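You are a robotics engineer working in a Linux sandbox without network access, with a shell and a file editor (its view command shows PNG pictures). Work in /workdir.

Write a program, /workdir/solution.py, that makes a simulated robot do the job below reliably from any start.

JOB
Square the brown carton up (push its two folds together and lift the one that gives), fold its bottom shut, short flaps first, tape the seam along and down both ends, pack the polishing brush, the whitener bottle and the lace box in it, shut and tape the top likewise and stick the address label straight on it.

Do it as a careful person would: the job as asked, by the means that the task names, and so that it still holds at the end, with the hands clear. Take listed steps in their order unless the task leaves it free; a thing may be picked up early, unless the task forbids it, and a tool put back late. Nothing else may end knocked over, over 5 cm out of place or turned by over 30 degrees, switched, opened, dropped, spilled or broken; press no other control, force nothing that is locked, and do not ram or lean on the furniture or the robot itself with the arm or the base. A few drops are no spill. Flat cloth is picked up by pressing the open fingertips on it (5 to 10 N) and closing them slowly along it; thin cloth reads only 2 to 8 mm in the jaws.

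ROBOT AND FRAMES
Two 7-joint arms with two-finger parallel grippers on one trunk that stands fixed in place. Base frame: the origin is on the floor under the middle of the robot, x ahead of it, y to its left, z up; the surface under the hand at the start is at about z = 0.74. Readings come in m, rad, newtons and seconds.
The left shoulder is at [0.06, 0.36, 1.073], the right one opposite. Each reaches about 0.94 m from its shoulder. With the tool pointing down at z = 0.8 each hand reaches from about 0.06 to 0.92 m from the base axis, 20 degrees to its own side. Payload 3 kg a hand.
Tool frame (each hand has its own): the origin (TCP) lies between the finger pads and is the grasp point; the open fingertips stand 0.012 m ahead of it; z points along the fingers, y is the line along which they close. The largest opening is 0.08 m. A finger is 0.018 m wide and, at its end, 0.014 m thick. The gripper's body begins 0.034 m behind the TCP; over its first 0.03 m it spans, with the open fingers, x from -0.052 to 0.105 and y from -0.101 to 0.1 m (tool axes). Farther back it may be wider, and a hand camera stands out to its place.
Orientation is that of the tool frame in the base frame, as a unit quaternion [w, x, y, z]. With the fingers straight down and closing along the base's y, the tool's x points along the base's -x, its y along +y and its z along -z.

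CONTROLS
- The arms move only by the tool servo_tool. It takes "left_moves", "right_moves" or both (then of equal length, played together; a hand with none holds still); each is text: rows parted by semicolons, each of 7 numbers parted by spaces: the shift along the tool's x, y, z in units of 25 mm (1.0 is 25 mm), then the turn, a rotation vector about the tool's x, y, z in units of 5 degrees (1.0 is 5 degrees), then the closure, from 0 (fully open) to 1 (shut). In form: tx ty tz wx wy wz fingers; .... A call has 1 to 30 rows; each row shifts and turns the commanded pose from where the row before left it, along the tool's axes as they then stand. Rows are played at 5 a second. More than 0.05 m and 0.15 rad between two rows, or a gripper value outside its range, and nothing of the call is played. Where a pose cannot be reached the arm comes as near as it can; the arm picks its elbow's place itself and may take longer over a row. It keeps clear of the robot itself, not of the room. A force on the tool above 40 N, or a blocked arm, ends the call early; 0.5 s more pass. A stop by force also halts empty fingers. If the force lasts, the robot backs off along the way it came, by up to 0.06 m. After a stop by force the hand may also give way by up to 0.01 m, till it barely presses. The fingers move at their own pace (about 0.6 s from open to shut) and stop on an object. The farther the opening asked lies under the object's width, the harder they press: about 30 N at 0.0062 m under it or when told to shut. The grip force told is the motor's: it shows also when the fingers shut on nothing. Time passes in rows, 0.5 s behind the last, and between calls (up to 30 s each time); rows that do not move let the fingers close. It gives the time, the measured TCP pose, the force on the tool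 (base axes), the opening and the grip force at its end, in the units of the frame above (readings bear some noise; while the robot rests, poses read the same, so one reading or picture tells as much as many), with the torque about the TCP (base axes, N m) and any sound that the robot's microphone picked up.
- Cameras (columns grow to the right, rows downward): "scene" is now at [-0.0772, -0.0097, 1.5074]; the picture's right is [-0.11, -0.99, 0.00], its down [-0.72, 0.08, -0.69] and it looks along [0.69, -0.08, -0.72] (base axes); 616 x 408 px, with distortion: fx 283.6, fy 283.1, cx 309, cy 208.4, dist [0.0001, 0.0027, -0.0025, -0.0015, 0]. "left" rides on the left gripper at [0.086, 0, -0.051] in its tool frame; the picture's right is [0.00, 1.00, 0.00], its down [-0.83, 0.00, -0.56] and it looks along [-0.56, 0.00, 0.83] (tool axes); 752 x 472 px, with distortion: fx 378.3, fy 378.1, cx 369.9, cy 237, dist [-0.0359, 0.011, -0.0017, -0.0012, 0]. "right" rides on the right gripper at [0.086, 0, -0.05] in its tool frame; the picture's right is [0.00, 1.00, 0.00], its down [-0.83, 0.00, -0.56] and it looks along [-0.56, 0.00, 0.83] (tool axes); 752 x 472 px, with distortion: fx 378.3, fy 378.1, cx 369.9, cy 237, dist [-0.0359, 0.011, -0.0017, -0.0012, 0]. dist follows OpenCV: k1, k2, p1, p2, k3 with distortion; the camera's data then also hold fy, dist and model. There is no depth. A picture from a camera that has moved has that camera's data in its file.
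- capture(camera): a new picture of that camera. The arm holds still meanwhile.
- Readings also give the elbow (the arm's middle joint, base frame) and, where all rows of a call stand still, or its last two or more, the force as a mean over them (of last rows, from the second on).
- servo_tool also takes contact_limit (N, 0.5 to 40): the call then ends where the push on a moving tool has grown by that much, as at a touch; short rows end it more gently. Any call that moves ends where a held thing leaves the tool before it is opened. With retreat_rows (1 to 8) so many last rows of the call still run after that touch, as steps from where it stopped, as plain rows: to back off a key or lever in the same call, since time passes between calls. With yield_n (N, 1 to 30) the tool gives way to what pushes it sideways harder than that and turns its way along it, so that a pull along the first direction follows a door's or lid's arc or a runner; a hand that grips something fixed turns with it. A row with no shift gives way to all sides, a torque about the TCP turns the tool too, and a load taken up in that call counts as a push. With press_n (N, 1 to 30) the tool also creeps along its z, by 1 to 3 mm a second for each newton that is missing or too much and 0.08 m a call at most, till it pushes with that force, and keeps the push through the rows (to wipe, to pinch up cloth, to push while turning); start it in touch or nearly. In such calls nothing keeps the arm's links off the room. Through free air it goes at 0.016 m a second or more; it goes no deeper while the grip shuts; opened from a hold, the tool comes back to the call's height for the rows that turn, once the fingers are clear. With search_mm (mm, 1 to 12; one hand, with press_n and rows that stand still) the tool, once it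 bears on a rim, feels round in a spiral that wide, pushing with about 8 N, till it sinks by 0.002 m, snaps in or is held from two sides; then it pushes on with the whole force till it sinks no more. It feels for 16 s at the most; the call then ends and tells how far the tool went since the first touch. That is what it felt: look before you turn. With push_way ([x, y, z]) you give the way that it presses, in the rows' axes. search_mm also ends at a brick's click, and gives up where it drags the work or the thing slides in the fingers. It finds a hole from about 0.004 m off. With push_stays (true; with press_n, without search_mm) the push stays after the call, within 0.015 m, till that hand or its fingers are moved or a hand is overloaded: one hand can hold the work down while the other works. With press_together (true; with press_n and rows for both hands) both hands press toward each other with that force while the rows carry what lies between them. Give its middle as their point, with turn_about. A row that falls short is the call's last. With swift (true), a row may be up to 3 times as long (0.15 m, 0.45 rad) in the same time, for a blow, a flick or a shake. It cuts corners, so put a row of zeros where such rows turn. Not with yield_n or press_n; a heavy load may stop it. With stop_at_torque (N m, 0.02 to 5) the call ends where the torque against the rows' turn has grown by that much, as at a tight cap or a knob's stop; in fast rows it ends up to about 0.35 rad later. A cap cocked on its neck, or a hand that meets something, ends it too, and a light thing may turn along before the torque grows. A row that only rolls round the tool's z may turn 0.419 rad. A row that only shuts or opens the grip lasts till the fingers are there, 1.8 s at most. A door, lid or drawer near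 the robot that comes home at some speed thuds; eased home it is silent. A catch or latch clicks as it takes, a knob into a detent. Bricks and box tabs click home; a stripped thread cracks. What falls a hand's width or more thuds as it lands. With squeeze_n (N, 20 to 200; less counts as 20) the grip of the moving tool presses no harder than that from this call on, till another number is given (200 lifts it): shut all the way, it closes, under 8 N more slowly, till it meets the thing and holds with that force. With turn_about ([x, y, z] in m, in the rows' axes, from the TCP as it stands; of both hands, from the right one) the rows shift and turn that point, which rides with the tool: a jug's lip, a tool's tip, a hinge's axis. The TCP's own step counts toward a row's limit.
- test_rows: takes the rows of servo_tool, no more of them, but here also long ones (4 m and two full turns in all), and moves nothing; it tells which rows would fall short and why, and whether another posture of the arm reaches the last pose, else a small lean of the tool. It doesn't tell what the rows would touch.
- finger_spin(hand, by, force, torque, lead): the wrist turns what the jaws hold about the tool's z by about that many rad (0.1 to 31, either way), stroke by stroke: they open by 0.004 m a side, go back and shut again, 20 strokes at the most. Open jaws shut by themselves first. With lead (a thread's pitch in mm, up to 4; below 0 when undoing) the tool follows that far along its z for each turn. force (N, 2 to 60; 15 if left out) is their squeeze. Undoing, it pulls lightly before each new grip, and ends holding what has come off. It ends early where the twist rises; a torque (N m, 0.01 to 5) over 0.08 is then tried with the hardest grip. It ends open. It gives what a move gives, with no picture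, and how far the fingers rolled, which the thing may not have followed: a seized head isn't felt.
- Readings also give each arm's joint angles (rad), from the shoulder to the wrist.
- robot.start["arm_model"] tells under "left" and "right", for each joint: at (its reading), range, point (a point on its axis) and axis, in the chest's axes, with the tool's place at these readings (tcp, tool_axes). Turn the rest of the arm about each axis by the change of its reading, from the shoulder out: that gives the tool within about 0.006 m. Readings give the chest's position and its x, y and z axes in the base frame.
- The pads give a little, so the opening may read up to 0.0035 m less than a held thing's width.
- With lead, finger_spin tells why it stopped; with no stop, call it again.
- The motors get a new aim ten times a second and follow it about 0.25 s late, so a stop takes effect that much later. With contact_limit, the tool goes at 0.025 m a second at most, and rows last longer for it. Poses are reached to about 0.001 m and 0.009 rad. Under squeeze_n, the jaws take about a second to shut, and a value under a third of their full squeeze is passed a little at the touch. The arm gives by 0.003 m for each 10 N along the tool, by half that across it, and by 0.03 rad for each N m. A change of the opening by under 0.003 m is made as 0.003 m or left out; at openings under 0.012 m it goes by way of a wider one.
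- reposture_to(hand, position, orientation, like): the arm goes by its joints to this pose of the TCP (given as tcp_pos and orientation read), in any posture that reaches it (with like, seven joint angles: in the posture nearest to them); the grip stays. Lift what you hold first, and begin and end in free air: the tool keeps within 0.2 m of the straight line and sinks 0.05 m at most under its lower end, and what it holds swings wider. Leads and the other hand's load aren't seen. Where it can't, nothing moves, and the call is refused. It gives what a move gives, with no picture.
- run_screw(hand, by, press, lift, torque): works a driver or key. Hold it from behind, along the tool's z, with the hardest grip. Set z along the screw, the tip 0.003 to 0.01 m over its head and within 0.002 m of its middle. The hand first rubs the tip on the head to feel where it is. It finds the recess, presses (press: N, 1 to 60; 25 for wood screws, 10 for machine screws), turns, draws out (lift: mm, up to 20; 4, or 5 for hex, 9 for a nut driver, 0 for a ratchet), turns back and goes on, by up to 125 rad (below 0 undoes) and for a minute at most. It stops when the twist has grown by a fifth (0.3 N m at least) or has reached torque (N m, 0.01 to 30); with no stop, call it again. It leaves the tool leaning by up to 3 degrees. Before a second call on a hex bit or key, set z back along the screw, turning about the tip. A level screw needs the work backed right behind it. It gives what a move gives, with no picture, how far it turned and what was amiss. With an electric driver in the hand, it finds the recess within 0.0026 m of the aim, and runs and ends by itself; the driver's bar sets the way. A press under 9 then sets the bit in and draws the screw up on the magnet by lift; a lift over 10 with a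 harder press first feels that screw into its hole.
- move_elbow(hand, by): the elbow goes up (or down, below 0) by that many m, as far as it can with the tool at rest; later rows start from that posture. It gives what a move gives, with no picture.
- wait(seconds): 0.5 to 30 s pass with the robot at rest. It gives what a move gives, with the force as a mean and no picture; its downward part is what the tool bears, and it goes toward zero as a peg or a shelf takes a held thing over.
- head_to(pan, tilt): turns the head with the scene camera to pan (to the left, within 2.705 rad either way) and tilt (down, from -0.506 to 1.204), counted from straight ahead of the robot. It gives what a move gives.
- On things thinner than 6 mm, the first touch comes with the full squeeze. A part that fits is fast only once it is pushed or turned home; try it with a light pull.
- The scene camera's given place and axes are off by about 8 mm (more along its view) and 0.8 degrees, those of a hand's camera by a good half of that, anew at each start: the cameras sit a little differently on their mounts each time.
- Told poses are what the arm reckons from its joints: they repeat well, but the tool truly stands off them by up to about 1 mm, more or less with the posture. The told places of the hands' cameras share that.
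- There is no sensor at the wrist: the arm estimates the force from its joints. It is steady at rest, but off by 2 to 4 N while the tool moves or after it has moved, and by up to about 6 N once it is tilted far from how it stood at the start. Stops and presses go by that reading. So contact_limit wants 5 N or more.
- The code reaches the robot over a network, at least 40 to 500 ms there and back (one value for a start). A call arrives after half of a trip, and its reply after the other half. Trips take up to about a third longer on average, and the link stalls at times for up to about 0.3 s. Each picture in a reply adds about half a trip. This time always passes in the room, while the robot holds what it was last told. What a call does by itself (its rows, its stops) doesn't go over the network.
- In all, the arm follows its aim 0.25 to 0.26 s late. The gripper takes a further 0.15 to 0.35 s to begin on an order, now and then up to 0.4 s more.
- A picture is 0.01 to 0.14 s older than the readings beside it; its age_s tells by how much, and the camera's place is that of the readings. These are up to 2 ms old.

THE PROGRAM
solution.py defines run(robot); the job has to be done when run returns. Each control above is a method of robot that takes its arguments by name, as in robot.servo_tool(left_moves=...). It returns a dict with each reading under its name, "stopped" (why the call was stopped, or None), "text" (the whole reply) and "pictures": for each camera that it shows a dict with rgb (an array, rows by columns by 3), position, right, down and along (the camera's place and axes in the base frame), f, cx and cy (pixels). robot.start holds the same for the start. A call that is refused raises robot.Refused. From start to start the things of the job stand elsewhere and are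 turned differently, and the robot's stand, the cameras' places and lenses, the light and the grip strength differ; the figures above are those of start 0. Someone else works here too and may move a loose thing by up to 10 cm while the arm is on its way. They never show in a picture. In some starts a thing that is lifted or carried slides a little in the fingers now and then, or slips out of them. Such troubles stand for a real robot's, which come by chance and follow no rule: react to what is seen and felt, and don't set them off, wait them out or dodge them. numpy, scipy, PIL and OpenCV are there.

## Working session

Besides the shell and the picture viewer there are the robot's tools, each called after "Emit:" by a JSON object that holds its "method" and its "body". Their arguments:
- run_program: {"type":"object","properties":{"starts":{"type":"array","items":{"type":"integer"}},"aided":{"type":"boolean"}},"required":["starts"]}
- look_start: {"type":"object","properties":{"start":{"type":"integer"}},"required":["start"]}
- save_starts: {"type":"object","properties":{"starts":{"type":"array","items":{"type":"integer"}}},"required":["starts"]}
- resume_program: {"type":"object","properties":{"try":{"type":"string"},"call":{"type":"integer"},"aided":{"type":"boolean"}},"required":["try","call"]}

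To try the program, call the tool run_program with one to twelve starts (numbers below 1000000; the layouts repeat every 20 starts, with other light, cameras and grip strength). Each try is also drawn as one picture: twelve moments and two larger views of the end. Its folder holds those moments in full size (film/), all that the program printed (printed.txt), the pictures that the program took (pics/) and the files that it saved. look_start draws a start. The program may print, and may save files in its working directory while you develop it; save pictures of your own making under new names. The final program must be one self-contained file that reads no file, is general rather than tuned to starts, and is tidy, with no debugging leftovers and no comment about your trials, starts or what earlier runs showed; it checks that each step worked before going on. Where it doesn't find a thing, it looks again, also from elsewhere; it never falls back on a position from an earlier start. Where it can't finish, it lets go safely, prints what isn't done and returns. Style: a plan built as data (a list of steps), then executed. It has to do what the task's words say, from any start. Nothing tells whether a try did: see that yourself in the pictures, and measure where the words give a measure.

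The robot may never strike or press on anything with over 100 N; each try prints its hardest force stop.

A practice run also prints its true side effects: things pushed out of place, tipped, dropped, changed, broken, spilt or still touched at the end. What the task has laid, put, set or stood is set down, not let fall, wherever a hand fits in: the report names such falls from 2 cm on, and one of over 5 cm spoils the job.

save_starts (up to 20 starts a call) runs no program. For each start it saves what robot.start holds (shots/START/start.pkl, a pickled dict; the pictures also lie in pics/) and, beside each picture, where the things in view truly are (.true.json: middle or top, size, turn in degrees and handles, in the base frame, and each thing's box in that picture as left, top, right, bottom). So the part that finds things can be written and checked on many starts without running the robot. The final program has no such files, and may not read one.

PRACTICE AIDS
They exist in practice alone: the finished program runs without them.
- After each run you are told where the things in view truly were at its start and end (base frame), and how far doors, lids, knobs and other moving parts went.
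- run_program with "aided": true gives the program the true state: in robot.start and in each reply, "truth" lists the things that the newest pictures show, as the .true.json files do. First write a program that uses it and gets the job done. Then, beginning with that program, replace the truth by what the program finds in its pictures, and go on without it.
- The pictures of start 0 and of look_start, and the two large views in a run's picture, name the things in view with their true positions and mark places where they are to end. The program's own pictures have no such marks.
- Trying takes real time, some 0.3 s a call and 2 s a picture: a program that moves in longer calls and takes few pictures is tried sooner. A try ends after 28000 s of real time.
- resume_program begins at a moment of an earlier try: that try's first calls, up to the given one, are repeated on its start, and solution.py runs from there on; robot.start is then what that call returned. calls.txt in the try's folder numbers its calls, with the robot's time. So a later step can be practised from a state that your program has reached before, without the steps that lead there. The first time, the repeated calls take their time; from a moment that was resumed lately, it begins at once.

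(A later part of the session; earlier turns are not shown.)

```bash
cd /workdir && cat parts/10_geometry.py parts/20_arm.py parts/30_planner.py
```

```text
import heapq
import itertools
import math
from collections import namedtuple
from functools import partial

import cv2
import numpy as np
from scipy.optimize import least_squares
from scipy.spatial.transform import Rotation

HANDS = ("left", "right")
OTHER = {"left": "right", "right": "left"}
TABLE = 0.74
TIP = 0.012
OPEN = 0.08
STIFFNESS = 2500
GENTLE, FIRM = 20, 200
X, Y, Z = np.eye(3)
CAMERA = np.array([0.086, 0, -0.05])

Pose = namedtuple("Pose", "p R gap")
Block = namedtuple("Block", "centre axes half")


class Trouble(Exception):
    """A step did not work out."""


# ---------------------------------------------------------------- geometry

def vec(*values):
    return np.array(values, float)


def unit(v):
    return np.asarray(v, float) / np.linalg.norm(v)


def sin(degrees):
    return math.sin(math.radians(degrees))


def cos(degrees):
    return math.cos(math.radians(degrees))


def heading(degrees):
    return vec(cos(degrees), sin(degrees), 0)


def bearing(v):
    return math.degrees(math.atan2(v[1], v[0]))


def wrap(degrees, period=360):
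    return (degrees + period / 2) % period - period / 2


def cross(a, b):
    return vec(a[1] * b[2] - a[2] * b[1], a[2] * b[0] - a[0] * b[2], a[0] * b[1] - a[1] * b[0])


def turn(axis, degrees):
    """The matrix of a turn about a unit axis."""
    K = np.array([[0, -axis[2], axis[1]], [axis[2], 0, -axis[0]], [-axis[1], axis[0], 0]])
    return np.eye(3) + sin(degrees) * K + (1 - cos(degrees)) * K @ K


def tool_axes(fingers, camera):
    """The tool's axes with the fingers along one direction and the camera towards another."""
    z = unit(fingers)
    x = unit(camera - z * (camera @ z))
    return np.column_stack([x, cross(z, x), z])


def leaning(towards, degrees):
    """The fingers' direction when the wrist leans from upright towards a level direction."""
    return -Z * cos(degrees) - towards * sin(degrees)


def placed(point, R, own, gap):
    """The pose that brings a point of the tool (own, in its axes) to a point of the room."""
    return Pose(point - R @ own, R, gap)


def shifted(pose, by, gap=None):
    return Pose(pose.p + by, pose.R, pose.gap if gap is None else gap)


def alike(a, b):
    return math.dist(a.p, b.p) < 0.01 and np.trace(a.R.T @ b.R) > 2.99


def upright_block(xy, yaw, length, width, low, high):
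    return Block(vec(xy[0], xy[1], (low + high) / 2), turn(Z, yaw), vec(length, width, high - low) / 2)


def lowered(block, by):
    return block._replace(centre=block.centre - by * Z)


def points_of(block):
    return block.centre + (np.array(list(itertools.product(np.linspace(-1, 1, 5), repeat=3))) * block.half) @ block.axes.T


def clearance(centres, radii, blocks):
    """The least distance from balls (... x m x 3) to any of the blocks."""
    least = np.full(centres.shape[:-2], 1.0)
    for block in blocks:
        out = np.abs((centres - block.centre) @ block.axes) - block.half
        inside = np.minimum(np.maximum(np.maximum(out[..., 0], out[..., 1]), out[..., 2]), 0)
        np.maximum(out, 0, out=out)
        least = np.minimum(least, (np.sqrt(np.einsum("...i,...i", out, out)) + inside - radii).min(-1))
    return least


def between(a, ra, b, rb):
    """The least distance between two sets of balls."""
    square = (a * a).sum(-1)[..., :, None] + (b * b).sum(-1)[..., None, :] - 2 * a @ b.swapaxes(-1, -2)
    return (np.sqrt(np.maximum(square, 0)) - ra[:, None] - rb).min((-1, -2))


# ---------------------------------------------------------------- the arms

def _hand_balls():
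    fingers = [((0, s * y, z), r) for s in (-1, 1)
               for y, z, r in ((0.007, 0.004, 0.009), (0.011, -0.009, 0.010), (0.017, -0.023, 0.012))]
    body = [((0, y, -0.055), 0.022) for y in np.linspace(-0.08, 0.08, 7)]
    body += [((0, y, -0.08), 0.028) for y in np.linspace(-0.075, 0.075, 5)]
    body += [((-0.037, 0, -0.062), 0.021), ((0.093, 0, -0.06), 0.02), ((0.06, 0, -0.075), 0.012)]
    body += [((0, y, -0.12), 0.028) for y in (-0.06, 0.06)]
    body += [((0, 0, z), 0.048) for z in (-0.125, -0.165, -0.205, -0.24)]
    centres = np.array([c for c, _ in fingers + body], float)
    spread = np.zeros_like(centres)
    spread[:len(fingers), 1] = np.sign(centres[:len(fingers), 1]) / 2
    return centres, spread, np.array([r for _, r in fingers + body])


HAND_CENTRES, HAND_SPREAD, HAND_RADII = _hand_balls()
FINGER_BALLS = 6
NO_LOAD = (np.zeros((0, 3)), np.zeros(0))
TRUNK = Block(vec(-0.14, 0, 1.0), np.eye(3), vec(0.14, 0.11, 0.6))
FLOOR = upright_block((0.8, 0), 0, 1.2, 3, 0, TABLE)


def hand_balls(p, R, gap, load=NO_LOAD):
    """Balls that cover the hand and what it carries, for arrays of poses."""
    own = np.concatenate([HAND_CENTRES, load[0]])
    spread = np.concatenate([HAND_SPREAD, 0 * load[0]])
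    own = own + np.asarray(gap)[..., None, None] * spread
    return p[..., None, :] + own @ R.swapaxes(-1, -2), np.concatenate([HAND_RADII, load[1]])


class Arm:
    """Kinematics and a ball model of one arm, for many postures at once."""

    def __init__(self, model, chest):
        self.at = np.array(model["at"])
        self.low, self.high = np.array(model["range"]).T
        self.axis = np.array([unit(a) for a in model["axis"]])
        self.point = np.array(model["point"]) + chest
        self.tcp = np.array(model["tcp"]) + chest
        self.tool = Rotation.from_matrix(np.array(model["tool_axes"]).T).as_matrix()
        self.cross = np.array([np.cross(np.eye(3), a) for a in self.axis])
        self.inward = -np.sign(self.point[0, 1])
        column = self.point[0] - np.outer([0.0, 0.1, 0.2, 0.3], Z)
        self.bases = np.vstack([column, column * (1, -1, 1)]), np.tile((0.085, 0.072, 0.072, 0.09), 2)

    def forward(self, q):
        """Joint points, joint axes, TCP and tool axes of postures (n x 7)."""
        d = (q - self.at)[..., None, None]
        turns = np.eye(3) + np.sin(d) * self.cross + (1 - np.cos(d)) * (self.cross @ self.cross)
        R, t = np.broadcast_to(np.eye(3), (len(q), 3, 3)), np.zeros((len(q), 3))
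        points, axes = np.empty((2, len(q), 7, 3))
        for i in range(7):
            points[:, i], axes[:, i] = R @ self.point[i] + t, R @ self.axis[i]
            R = R @ turns[:, i]
            t = points[:, i] - R @ self.point[i]
        return points, axes, R @ self.tcp + t, R @ self.tool

    def jacobian(self, q):
        """How each joint shifts and turns the tool, and the tool's pose."""
        points, axes, tcp, tool = self.forward(q)
        return np.concatenate([np.cross(axes, tcp[:, None] - points), 0.3 * axes], 2), tcp, tool

    def agility(self, q):
        """How far postures are from one in which the tool cannot move in some direction."""
        J = self.jacobian(q.reshape(-1, 7))[0]
        return np.sqrt(np.abs(np.linalg.eigvalsh(J.swapaxes(1, 2) @ J)[:, 0])).reshape(q.shape[:-1])

    def solve(self, q, p, R, steps, ease=0.0):
        """Postures that reach the poses from q as the arm would, and their misses; ease draws them from the joints' ends."""
        def least_step(J, free):
            rest = error - np.einsum("nij,ni->nj", J, free)
            step = (J @ np.linalg.solve(J.swapaxes(1, 2) @ J + 2e-4 * np.eye(6), rest[..., None]))[..., 0] + free
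            return step / np.maximum(1, np.abs(step).max(1, keepdims=True) / 0.6)

        for k in range(steps + 1):
            J, tcp, tool = self.jacobian(q)
            error = np.hstack([p - tcp, 0.3 * Rotation.from_matrix(R @ tool.swapaxes(1, 2)).as_rotvec()])
            if k == steps:
                return q, np.linalg.norm(error, axis=1)
            u = (2 * q - self.low - self.high) / (self.high - self.low)
            step = least_step(J, -ease * (k < steps - 3) * (0.1 * u + 3 * u ** 7))
            if not ease and k < steps - 2:
                step = least_step(self.jacobian(q + step / 2)[0], 0 * q)
            q = np.clip(q + step, self.low, self.high)

    def slack(self, q):
        """How far a posture is from the nearest end of a joint, a stretched elbow counting as one."""
        return np.minimum(np.minimum(q - self.low, self.high - q).min(-1), 0.6 * (q[..., 3] - 0.55))

    def balls(self, q):
        """Balls that cover shoulder (2), upper arm (5), forearm (5) and wrist (2)."""
        P, A, _, _ = self.forward(q.reshape(-1, 7))
        along = A[:, 4] * np.sign(np.sum(A[:, 4] * (P[:, 4] - P[:, 3]), 1))[:, None]
        out = [(P[:, 1] + k * A[:, 1], 0.075) for k in (-0.07, 0.07)]
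        out += [(P[:, 1] + k * (P[:, 2] - P[:, 1]), 0.064) for k in (0.3, 0.55, 0.8)]
        out += [(P[:, 3] + k * A[:, 3], 0.064) for k in (-0.05, 0.05)]
        out += [(P[:, 4] - k * along, 0.06) for k in (0.3, 0.23)]
        out += [(P[:, 4] - k * along + 0.075 * self.inward * A[:, 5], 0.04) for k in (0.16, 0.1, 0.05)]
        out += [(P[:, 4] + k * self.inward * A[:, 5], 0.055) for k in (0.0, 0.07)]
        centres = np.stack([c for c, _ in out], 1)
        return centres.reshape(q.shape[:-1] + (len(out), 3)), np.array([r for _, r in out])

    def room(self, q, hand, blocks):
        """The arm's clearance from the blocks, from the trunk, from both arms' bases, from itself and from its hand."""
        centres, radii = self.balls(q)
        return np.minimum.reduce([
            clearance(centres, radii, [TRUNK, *blocks]),
            between(centres[..., 7:, :], radii[7:], *self.bases),
            between(centres[..., 9:, :], radii[9:], centres[..., :2, :], radii[:2]),
            between(*hand, *self.bases),
            between(*hand, centres[..., :11, :], radii[:11] - 0.01 * (np.arange(11) > 1))])


# ---------------------------------------------------------------- choosing postures

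Way = namedtuple("Way", "poses side cost note", defaults=(0, 0.0, None))
Choice = namedtuple("Choice", "way postures balls merit")
THOROUGH = 60


def merit(slack, room):
    """1 and more is comfortable, below 0 is impossible."""
    slack, room = (slack - 0.04) / 0.2, room / 0.02
    return np.minimum(np.minimum(slack, room), 1) + 0.1 * np.clip(slack, 0, 3) + 0.05 * np.clip(room, 0, 3)


class Planner:
    """Picks, among several ways to do a step, the one that leaves the arms most room."""

    def __init__(self, start):
        chest = np.array(start["chest position"])
        self.arms = {h: Arm(start["arm_model"][h], chest) for h in HANDS}
        self.random = np.random.default_rng(0)
        self.shunned = {h: [] for h in HANDS}

    def seeds(self, hand, targets, each):
        arm = self.arms[hand]
        n = len(targets) * each
        q = self.random.uniform([0, -0.6, -1.5, 1.2, -2.2, 0.4, arm.low[6] + 0.5],
                                [0, 0.9, 1.5, 2.6, 2.2, 2.2, arm.high[6] - 0.5], (n, 7))
        offset = np.repeat(targets, each, 0) - arm.point[0]
        q[:, 0] = arm.axis[0, 2] * np.arctan2(offset[:, 1], offset[:, 0]) - 0.7 * q[:, 2]
        return np.clip(q, arm.low, arm.high)

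    def rate(self, hand, ways, blocks, bulk=(), load=NO_LOAD, each=12, close=()):
        """Follows all ways from several postures, best first.

        Nothing may touch the blocks, only fingers and load the bulk, and only the hand what is close.
        """
        arm = self.arms[hand]
        p = np.array([[pose.p for pose in way.poses] for way in ways])
        R = np.array([[pose.R for pose in way.poses] for way in ways])
        centres, radii = hand_balls(p, R, [[pose.gap for pose in way.poses] for way in ways], load)
        body = slice(FINGER_BALLS, len(HAND_RADII))
        hand_room = np.minimum(2 * clearance(centres, radii, [TRUNK, *blocks]),
                               3 * clearance(centres[..., body, :], radii[body], [FLOOR, *bulk]) + 0.012).min(1)
        index = np.flatnonzero(hand_room > 0)
        if not len(index):
            return []
        middle = p.shape[1] // 2
        q = self.seeds(hand, p[index, middle], each)
        index = np.repeat(index, each)
        q, miss = arm.solve(q, p[index, middle], R[index, middle], 14, ease=0.15)
        track = q[:, None]
        for k in (*range(middle - 1, -1, -1), *range(1, p.shape[1]), None):
            good = (miss < 0.003) & (arm.slack(q) > 0.04)
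            index, track = index[good], track[good]
            if not len(index):
                return []
            if k is not None:
                q, miss = arm.solve(track[:, -1], p[index, k], R[index, k], 3)
                miss += np.abs(q - track[:, -1]).max(1) > 1.0
                track = np.concatenate([track, q[:, None]], 1)
        track = track[:, middle:]
        room = arm.room(track, (centres[index], radii), [FLOOR, *blocks, *bulk, *close]).min(1)
        worth = merit(np.minimum(arm.slack(track), 4 * arm.agility(track)).min(1), np.minimum(room, hand_room[index]))
        worth -= np.array([way.cost for way in ways])[index] * (worth > 0) * np.minimum(worth, 1)
        worth *= 1 - 0.04 * np.abs(track[:, 0, :3]).sum(1)
        for posture in self.shunned[hand]:
            worth *= np.where(np.abs(track - posture).max(2).min(1) < 0.3, 0.4, 1)
        links, link_radii = arm.balls(track)
        return [Choice(ways[index[i]], track[i],
                       (np.concatenate([links[i], centres[index[i]]], 1), np.concatenate([link_radii, radii])),
                       worth[i]) for i in np.argsort(-worth) if worth[i] > 0]

    def connect(self, hand, begin, end, free):
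        """A chain of postures from begin to end whose legs are free, from two trees that grow towards each other, or None."""
        trees = [[[begin]], [[end]]]
        for tried in range(50):
            own, other = trees[::1 - 2 * (tried % 2)]
            tips, far_tips = (np.array([branch[-1] for branch in tree]) for tree in (own, other))
            aims = begin + (end - begin) * self.random.uniform(0, 1, (40, 1)) + self.random.normal(0, 0.3 + 0.02 * tried, (40, 7))
            roots = np.linalg.norm(aims[:, None] - tips, axis=2).argmin(1)
            steps = aims - tips[roots]
            new = tips[roots] + steps * self.random.uniform(0.2, 0.9, (40, 1)) / np.linalg.norm(steps, axis=1, keepdims=True)
            good = (self.arms[hand].slack(new) > 0.12) & free(tips[roots], new, 8)
            own += [own[root] + [q] for root, q in zip(roots[good], new[good])]
            facing = np.linalg.norm(new[good, None] - far_tips, axis=2).argmin(1)
            for k in np.flatnonzero(free(new[good], far_tips[facing])):
                chain = own[len(tips) + k] + other[facing[k]][::-1]
                return chain[::1 - 2 * (tried % 2)]
        return None

    @staticmethod
    def pair(lefts, rights):
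        """The best two choices, one for each hand, that belong together and keep clear of each other."""
        best, best_merit = None, 0
        for keep, side in itertools.product((14, 70), {choice.way.side for choice in lefts}):
            L, R = (varied([c for c in choices if c.way.side == side], keep) for choices in (lefts, rights))
            if not L or not R or keep > 14 and (best_merit > 0.5 or max(len(L), len(R)) <= 14):
                continue
            right_balls = np.array([c.balls[0] for c in R])
            for left in L:
                if left.merit <= best_merit:
                    break
                room = between(*left.balls, right_balls, R[0].balls[1]).min(1)
                own = np.array([c.merit for c in R])
                worth = np.minimum(np.minimum(own, left.merit), room / 0.02) + 0.01 * (own + left.merit) * (room > 0)
                if worth.max() > best_merit:
                    best, best_merit = {"left": left, "right": R[worth.argmax()]}, worth.max()
        return best_merit, best


def beside(choices, centres, radii):
    """The merit and the best of the choices, given another arm that may be at any of some places (n x m x 3)."""
    best = (0, None)
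    for choice in choices:
        if choice.merit <= best[0]:
            break
        room = between(choice.balls[0][:, None], choice.balls[1], centres, radii).min()
        best = max(best, (min(choice.merit, room / 0.02), choice), key=lambda rated: rated[0])
    return best


def varied(choices, keep):
    """The best few choices, leaving out those that repeat a way in nearly the same posture."""
    kept = []
    for choice in choices:
        if all(c.way is not choice.way or np.abs(c.postures[0] - choice.postures[0]).max() > 0.45 for c in kept):
            kept.append(choice)
            if len(kept) == keep:
                break
    return kept
```

```bash
cd /workdir && cat parts/40_hands.py parts/60_bench.py
```

```text
# ---------------------------------------------------------------- moving

class Hands:
    """Drives both arms and keeps track of what they were told."""

    def __init__(self, robot):
        self.robot = robot
        self.planner = Planner(robot.start)
        self.now = robot.start
        self.aim = {h: self.pose(h) for h in HANDS}
        self.load = {h: NO_LOAD for h in HANDS}
        self.trail = []

    def pose(self, hand):
        w, x, y, z = self.now[hand + "_orientation"]
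        return Pose(np.array(self.now[hand + "_tcp_pos"]), Rotation.from_quat([x, y, z, w]).as_matrix(),
                    self.now[hand + "_finger_gap"])

    def posture(self, hand):
        return np.array(self.now[hand + "_joint angles"])

    def force(self, hand):
        return np.array(self.now[hand + "_contact_force"])

    def torque(self, hand):
        return np.array(self.now[hand + "_torque"])

    def squeeze(self, hand):
        return self.now[hand + "_grasp_force"]

    def gap(self, hand):
        return self.now[hand + "_finger_gap"]

    def wait(self, seconds):
        self.now = self.robot.wait(seconds=seconds)

    def follow(self, tracks, step=0.04, swing=0.13, hold=0, **options):
        """Takes the hands through their poses together. Tells whether a touch ended it early."""
        rows = {h: [self.aim[h]] for h in tracks}
        for goals in zip(*tracks.values()):
            legs = {h: (rows[h][-1], goal, Rotation.from_matrix(rows[h][-1].R.T @ goal.R).as_rotvec())
                    for h, goal in zip(tracks, goals)}
            count = max(math.ceil(max(np.linalg.norm(b.p - a.p) / step, np.linalg.norm(w) / swing, 0.5) - 1e-6)
                        for a, b, w in legs.values())
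            for h, (a, b, w) in legs.items():
                rows[h] += [Pose(a.p + (b.p - a.p) * k, a.R @ Rotation.from_rotvec(w * k).as_matrix(), b.gap)
                            for k in np.arange(1, count + 1) / count]
        for h in rows:
            rows[h] += [rows[h][-1]] * hold
        for first in range(0, len(next(iter(rows.values()))) - 1, 30):
            part = {h: rows[h][first:first + 31] for h in rows}
            self.now = self.robot.servo_tool(**{h + "_moves": self.text(part[h]) for h in part}, **options)
            short = "out of reach" in self.now["text"]
            passed = [{**self.aim, **dict(zip(part, poses))} for poses in zip(*part.values())]
            if short or self.now["stopped"]:
                del passed[2 + np.argmin([sum(math.dist(aims[h].p, self.pose(h).p) for h in part) for aims in passed[1:]]):]
                passed[-1].update({h: self.pose(h)._replace(gap=passed[-1][h].gap) for h in part})
            self.trail += passed[:-1]
            self.aim = passed[-1]
            if "contact_limit" in options and "changed by" in (self.now["stopped"] or ""):
                return True
            if short or self.now["stopped"]:
                self.fail({h: self.posture(h) for h in part},
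                          self.now["stopped"] or next(line for line in self.now["text"].split("\n") if "out of reach" in line))
        return False

    def fail(self, postures, why):
        """Gives a move up, and has the planner prefer other postures from now on."""
        for hand, posture in postures.items():
            self.planner.shunned[hand].append(posture)
        raise Trouble(why)

    @staticmethod
    def text(poses):
        rows = []
        for a, b in zip(poses, poses[1:]):
            spin = Rotation.from_matrix(a.R.T @ b.R).as_rotvec(degrees=True) / 5
            closure = min(1.0, max(0.0, 1 - b.gap / OPEN))
            rows.append(" ".join(f"{v:.5f}" for v in (*(a.R.T @ (b.p - a.p) / 0.025), *spin, closure)))
        return ";".join(rows)

    def play(self, tracks, first, last=None, **options):
        return self.follow({h: poses[first:last] for h, poses in tracks.items()}, **options)

    def move(self, hand, *poses, **options):
        return self.follow({hand: poses}, **options)

    def shift(self, hand, by, gap=None, **options):
        return self.move(hand, shifted(self.aim[hand], by, gap), **options)

    def grip(self, gaps, hold=3, **options):
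        self.follow({h: [self.aim[h]._replace(gap=gap)] for h, gap in gaps.items()}, hold=hold, **options)

    def back_out(self, holding):
        """Goes back to free air along the way that the hands came, less its loops; those that hold something stay shut."""
        trail, way = self.trail, [self.aim]
        while trail:
            k = next((k for k, aims in enumerate(trail) if all(alike(aims[h], way[-1][h]) for h in HANDS)), len(trail) - 1)
            if any(trail[k][h].gap > way[-1][h].gap + 0.015 for h in HANDS):
                way += 4 * [{h: way[-1][h]._replace(gap=trail[k][h].gap) for h in HANDS}]
            trail, way = trail[:k], way + [trail[k]]
        try:
            self.follow({h: [aims[h]._replace(gap=0.0) if h in holding else aims[h] for aims in way] for h in HANDS})
        except Trouble:
            self.grip({h: 0.0 if h in holding else min(self.gap(h) + 0.02, OPEN) for h in HANDS})
            self.follow({h: [shifted(self.aim[h], 0.07 * Z)] for h in HANDS}, step=0.01)
        finally:
            self.trail = []

    def alight(self, poses):
        """Comes down on something hard, so slowly at last that it does not knock."""
        self.follow({h: [shifted(pose, 0.02 * Z)] for h, pose in poses.items()}, step=0.02)
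        self.follow({h: [shifted(pose, 0.007 * Z)] for h, pose in poses.items()}, step=0.005)
        self.follow({h: [pose] for h, pose in poses.items()}, step=0.0012, hold=1)

    def feel_down(self, hand, pose, above, below):
        """Lowers the hand until it bears on something near a pose. Gives the height of the first touch over that pose."""
        self.move(hand, shifted(pose, above * Z), step=0.01, hold=1)
        free = self.force(hand)[2]
        while self.force(hand)[2] < free + 6:
            if self.aim[hand].p[2] < pose.p[2] - below:
                raise Trouble(f"the {hand} hand felt nothing")
            self.shift(hand, -0.003 * Z, step=0.001, hold=1)
        return self.aim[hand].p[2] + (self.force(hand)[2] - free) / STIFFNESS - pose.p[2]

    def balls(self, hand, q):
        """Balls that cover an arm, its hand and its load in postures q (n x 7)."""
        arm = self.planner.arms[hand]
        _, _, p, R = arm.forward(q)
        own = hand_balls(p, R, np.full(len(q), max(self.gap(hand), self.aim[hand].gap)), self.load[hand])
        links = arm.balls(q)
        return own, (np.concatenate([links[0], own[0]], 1), np.concatenate([links[1], own[1]]))

    def all_balls(self):
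        sets = [self.planner.arms["left"].bases]
        for h in HANDS:
            centres, radii = self.balls(h, self.posture(h)[None])[1]
            sets.append((centres[0], radii))
        return [np.concatenate(column) for column in zip(*sets)]

    def rooms(self, hand, q, other, blocks):
        """For postures (n x 7), the clearance from the robot itself, from the other arm and from each block."""
        own, whole = self.balls(hand, q)
        return np.column_stack([self.planner.arms[hand].room(q, own, []),
                                between(*whole, *self.balls(OTHER[hand], other[None])[1]) - 0.01,
                                *(clearance(*whole, [block]) for block in (TRUNK, *blocks))])

    def route(self, hand, begin, end, other, blocks):
        """Postures to pass through so that the arm gets from begin to end clear of everything, or None."""
        if np.abs(end - begin).max() < 0.02:
            return [end]
        ends = np.array([begin, end])
        tight = self.rooms(hand, ends, other, blocks)
        if tight[1].min() < -0.0105:
            return None

        def free(a, b, samples=22):
            line = (a[..., None, :] + (b - a)[..., None, :] * np.linspace(0, 1, samples)[:, None]).reshape(-1, 7)
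            away = np.linalg.norm((line[:, None] - ends)[..., :6], axis=2)
            needed = np.minimum((tight - 0.004 + 0.015 * away[..., None]).min(1), 0.03)
            return (self.rooms(hand, line, other, blocks) > needed).reshape(-1, samples * tight.shape[1]).all(1)

        path = [begin, end] if free(begin, end)[0] else self.planner.connect(hand, begin, end, free)
        stops = [0]
        while path and stops[-1] < len(path) - 1:
            beyond = free(path[stops[-1]], np.array(path[stops[-1] + 1:]))
            stops.append(stops[-1] + 1 + np.flatnonzero(beyond).max(initial=0))
        return path and [path[k] for k in stops[1:]]

    def swing(self, hand, end, pose=None, halvings=1):
        """Goes to a posture by the joints, in legs short enough to stay on the checked line. Tells whether it could."""
        begin = self.posture(hand)
        _, _, p, R = self.planner.arms[hand].forward(np.linspace(begin, end, 9))
        far = np.abs((end - begin) * vec(1, 1, 1, 1, 0.7, 0.7, 0.4)).max()
        if far < 0.01 and not pose:
            return True
        if far < 1 and p[:, 2].min() > p[::8, 2].min() - 0.03 and np.linalg.norm(p[4] - p[::8].mean(0)) < 0.12:
            p, R, _ = pose or (p[-1], R[-1], None)
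            x, y, z, w = Rotation.from_matrix(R).as_quat()
            try:
                self.now = self.robot.reposture_to(hand=hand, position=p.tolist(), orientation=[w, x, y, z], like=end.tolist())
            except self.robot.Refused:
                halvings -= 1
            else:
                self.aim[hand] = (self.pose(hand) if self.now["stopped"] else Pose(p, R, 0))._replace(gap=self.aim[hand].gap)
                if self.now["stopped"]:
                    self.fail({hand: end}, self.now["stopped"])
                return np.abs(self.posture(hand) - end).max() < 0.25
        return halvings >= 0 and self.swing(hand, (begin + end) / 2, None, halvings) and self.swing(hand, end, pose, halvings)

    def parkings(self, hand):
        """Postures high up on the arm's own side: the usual one, one farther out and one drawn in."""
        arm = self.planner.arms[hand]
        p = np.array([(0.4, 0.52, 1.22), (0.38, 0.66, 1.26), (0.3, 0.48, 1.35)]) * (1, -arm.inward, 1)
        return arm.solve(np.tile(vec(0, -0.2, 0, 2.0, 0, 1.2, 0), (3, 1)), p, tool_axes(-Z, -X), 12)[0]

    def parked_balls(self, hand):
        centres, radii = self.balls(hand, self.parkings(hand)[:1])[1]
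        return centres, radii + 0.015

    def moves_to(self, choices, blocks, busy):
        """Postures that take the arms, one at a time, to where their choices begin. One without parks, unless it is busy."""
        stations = [np.array([self.posture(h)] if h == busy else
                             [self.posture(h), *self.parkings(h), *(choices[h].postures[:1] if h in choices else ())])
                    for h in HANDS]
        goal = tuple(len(own) - 1 if h in choices or h == busy else 1 for h, own in zip(HANDS, stations))

        def effort(a, b):
            return sum(1 + np.linalg.norm(own[i] - own[j]) for own, i, j in zip(stations, a, b) if i != j)

        queue, moves = [(0, 0, (0, 0), (0, 0), 0)], {}
        while queue and goal not in moves:
            _, spent, before, state, k = heapq.heappop(queue)
            if state in moves:
                continue
            route = self.route(HANDS[k], stations[k][before[k]], stations[k][state[k]], stations[1 - k][state[1 - k]],
                               [FLOOR, *blocks]) if moves else []
            if route is not None:
                moves[state] = moves.get(before, []) + [(HANDS[k], q) for q in route]
                for k, own in enumerate(stations):
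                    for after in ((*state[:k], i, *state[k + 1:]) for i in range(1, len(own))):
                        far = spent + effort(state, after)
                        heapq.heappush(queue, (far + effort(after, goal), far, state, after, k))
        return moves.get(goal)

    def rehearse(self, tracks):
        """Asks the robot whether it can follow the tracks, before they are begun."""
        if any(len(poses) > 1 for poses in tracks.values()):
            verdict = self.robot.test_rows(**{h + "_moves": self.text(poses) for h, poses in tracks.items()})["text"]
            if "every row is in reach" not in verdict:
                self.fail({h: self.posture(h) for h in tracks}, verdict)

    def take_up(self, choices, blocks, busy=None):
        def pose_at(hand, q):
            return choices[hand].way.poses[0] if hand in choices and (q == choices[hand].postures[0]).all() else None

        self.trail = []
        for _ in range(4):
            moves = self.moves_to(choices, blocks, busy)
            if moves and all(self.swing(hand, q, pose_at(hand, q)) for hand, q in moves):
                return self.rehearse({h: [self.aim[h], *choice.way.poses[1:31]] for h, choice in choices.items()})
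        self.fail({h: choice.postures[0] for h, choice in choices.items()}, "the arms found no free way")

    def park(self, blocks, busy=None):
        self.take_up({}, blocks, busy)


# ---------------------------------------------------------------- what is known of the workplace

def blocks_of(name, pose):
    """Blocks that cover a thing where it stands."""
    def block(x, y, yaw, length, width, height):
        return upright_block(posed(vec(x, y, 0), pose), pose[2] + yaw, length, width, TABLE, TABLE + height)

    if name == GUN:
        return ([block(0.036, 0.011, yaw, 0.104, 0.06, 0.058) for yaw in (0, 60, 120)]
                + [block(-0.088, -0.017, 0, 0.135, 0.035, 0.048), block(0.115, -0.03, -30, 0.09, 0.04, 0.058)])
    if name == LEAFLET:
        axes = turn(Z, pose[2]) @ turn(Y, 19)
        return [Block(posed(TABLE * Z, pose) + axes @ vec(0.074, 0, 0.15), axes, vec(0.08, 0.215, 0.16))]
    return [block(*{BOX: (0, 0, 0, 0.085, 0.048, 0.03), BRUSH: (0, 0, 0, 0.12, 0.042, 0.038),
                    BOTTLE: (0, 0, 0, 0.04, 0.04, 0.071), FALLEN: (0, 0, 0, 0.071, 0.042, 0.042),
                    LABEL: (0.014, 0, 0, 0.142, 0.12, 0.076), ON_EDGE: (0, 0, 0, 0.31, 0.062, 0.112)}[name])]


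def looking_ways(target, gap):
    """The hand's camera circles over a point."""
    ways = []
    for first in range(0, 360, 45):
        poses = []
        for azimuth in range(first, first + 151, 30):
            R = tool_axes(leaning(heading(azimuth), -17), heading(azimuth))
            poses.append(placed(target - 0.34 * leaning(heading(azimuth), 17), R, CAMERA, gap))
        ways.append(Way(poses))
    return ways


def for_both(ways, *arguments):
    return {hand: ways(*arguments, hand) for hand in HANDS}


class Bench:
    """The robot's knowledge of the table and what is on it, and the means to keep that up to date."""

    def __init__(self, robot):
        self.robot = robot
        self.hands = Hands(robot)
        self.planner = self.hands.planner
        self.mounts = {camera: np.zeros(6) for camera in ("scene", *HANDS)}
        self.table, self.fixed, self.leaflets = None, [], {}
        self.carton, self.maybe = None, []
        self.things, self.held, self.rated = {}, {}, {}
        self.lost, self.homes, self.found_again = {}, {}, {}
        self.tape_misses = 0

    @property
    def edge(self):
        return self.table.centre[0] - self.table.half[0]

    def blocks(self, *without):
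        """Everything that is not to be touched."""
        return self.fixed + [block for name, pose in self.things.items() if name not in without
                             for block in blocks_of(name, pose)]

    def everything(self):
        return self.blocks() + ([self.carton.block()] if self.carton else [])

    # looking

    def view(self, camera="scene"):
        return View(self.robot.capture(camera=camera)["pictures"][camera], self.mounts[camera], self.hands.all_balls())

    def free(self, view):
        """Where a picture shows the table's top, hidden neither by the arms nor by the carton."""
        floor = view.on_level(view.rays, TABLE)
        free = (view.arm_depth > 2) & (np.abs(floor - self.table.centre)[..., :2] < self.table.half[:2] - 0.004).all(2)
        if self.carton and self.carton.shear > 10:
            free &= ~grown(shape_of(view, view.project(self.carton.panels())), 2)
        return free

    def kind(self, name):
        return self.found_again.get(name, KINDS[name])

    def sight(self, view, name, near=None, seen=0.7, kind=None):
        """The best sighting of a thing, or None. The fallen bottle's ends are told apart by its cap."""
        for s in sightings(view, kind or self.kind(name), self.free(view)):
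            apart = clearance(vec(*s.pose[:2], TABLE + 0.02)[None], 0.0, self.blocks(name)) > 0
            if s.match > 0.66 and s.seen > seen and apart and (near is None or math.dist(s.pose[:2], near[:2]) < 0.16):
                for pose in (s.pose, s.pose + 180 * Z):
                    if name != FALLEN or teal(*view.sample(view.colour, view.project(posed(FALLEN_CAP[None], pose)))[0]):
                        return s._replace(pose=pose)
        return None

    def note_room(self, view):
        """Walls behind and to the right of the table, cupboards behind the robot, and the leaflets."""
        self.table = table_top(view)
        right = self.table.centre[1] - self.table.half[1]
        self.fixed = [upright_block((self.edge + 1.2, 0), 0, 1, 4, 0, 2.5),
                      upright_block((0.5, right - 0.52), 0, 4, 1, 0, 2.5),
                      upright_block((self.edge - 0.96, right - 0.05), 0, 1, 1, 0, 2.5)]
        for s in sightings(view, KINDS[LEAFLET], self.free(view)):
            if s.match > 0.73 and s.seen > 0.15 and s.pose[0] > self.edge + 0.3 and abs(s.pose[2]) < 40:
                self.leaflets[bool(s.pose[1] > 0.15)] = s.pose
        self.fixed += [block for pose in self.leaflets.values() for block in blocks_of(LEAFLET, pose)]

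    def aim_head(self, pan=0.0, tilt=0.0):
        self.hands.now = self.robot.head_to(pan=math.atan2(-0.1, self.edge + 0.3) + pan,
                                            tilt=math.atan2(0.7, self.edge + 0.28) + tilt)

    def review(self, view):
        """Notes the new places of things that the picture no longer shows at their old ones, and names them."""
        moved = []
        for name, pose in self.things.items():
            s = self.sight(view, name, pose, seen=0.6)
            if s and math.dist(s.pose[:2], pose[:2]) > 0.012:
                if s.match > agreement(view, self.kind(name), pose, s.patch, self.free(view))[0] + 0.1:
                    self.things[name] = s.pose
                    moved.append(name)
        return moved

    def look_down(self, target, slant):
        """A hand camera's view from above a point, or None."""
        rated = self.choose_either(gazing_ways(target, slant), bulk=[self.carton.block()])
        return rated[1] and self.view(*self.take_up(rated))

    def fit_carton(self, view, guesses, reach):
        fits = [refine_carton(view, guess) for guess in search_carton(view, guesses, reach)]
        return max(fits, key=lambda fit: fit[1], default=(None, 0))

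    def expect(self, likeliest, *others):
        """Notes the states that the next move may leave the carton in."""
        self.maybe = [likeliest, self.carton, *others]
        self.carton = likeliest

    def locate(self):
        """Clears the view and finds the carton and the loose things anew."""
        self.hands.park(self.everything())
        view = self.view()
        carton, score = self.fit_carton(view, self.maybe, 0.035)
        if score < 0.8:
            turned = [c._replace(yaw=c.yaw + yaw) for c in self.maybe for yaw in range(-24, 25, 6)]
            carton, score = max((carton, score), self.fit_carton(view, turned, 0.12), key=lambda fit: fit[1])
        if score < 0.65:
            raise Trouble("the carton is not to be made out")
        self.carton, self.maybe = carton, [carton]
        self.review(view)
        return carton

    def recheck(self):
        """Makes sure that nothing was moved while the arms were on their way."""
        view = self.view()
        shifts = np.array([(x, y, 0) for x in np.arange(-0.11, 0.111, 0.005) for y in np.arange(-0.11, 0.111, 0.005)])
        scores = carton_scores(view, self.carton, shifts)
        here = scores[np.linalg.norm(shifts, axis=1) < 0.008].max()
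        moved = self.review(view) + ["carton"] * bool(scores.max() > max(here + 0.1, 0.6))
        if moved:
            raise Trouble("moved meanwhile: " + ", ".join(moved))

    # reaching

    def choose(self, ways, bulk=(), without=(), each=12, close=(), load=None):
        """The merit and the best choice for each hand that has ways; another hand is taken as parked."""
        rated = {}
        for h in ways:
            rated[h] = self.planner.rate(h, ways[h], self.blocks(*without), bulk, load or self.hands.load[h], each, close)
            if not rated[h]:
                return 0, None
        if len(rated) == 2:
            return self.planner.pair(rated["left"], rated["right"])
        merit, choice = beside(rated[h], *self.hands.parked_balls(OTHER[h]))
        return merit, choice and {h: choice}

    def choose_either(self, ways, **options):
        return max((self.choose({h: ways}, **options) for h in HANDS), key=lambda rated: rated[0])

    def pickings(self, name, hand, carton, moved=0 * X):
        """The good choices with which a hand can pick a thing up beside the carton, the best first."""
        key = (name, hand, repr(self.things), repr(moved))
        if key not in self.rated:
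            ways = fetching_ways(self.things[name] + moved, GRIPS[name])
            choices = self.planner.rate(hand, ways, self.blocks(name), each=THOROUGH)
            self.rated[key] = varied([choice for choice in choices if choice.merit > 0.4], 40)
        block = carton.block()
        return [choice for choice in self.rated[key] if clearance(*choice.balls, [block]).min() > 0.008]

    def take_up(self, rated, busy=None):
        """Brings the hands to the beginnings of their chosen ways. Gives the ways' poses."""
        if not rated[1]:
            raise Trouble("the arms cannot reach there")
        self.hands.take_up(rated[1], self.everything(), busy)
        return {h: choice.way.poses for h, choice in rated[1].items()}

    def begin(self, rated):
        """Takes up the chosen ways, sets the fingers and looks once more."""
        tracks = self.take_up(rated)
        self.hands.play(tracks, 0, 1, hold=2)
        self.recheck()
        return tracks
```

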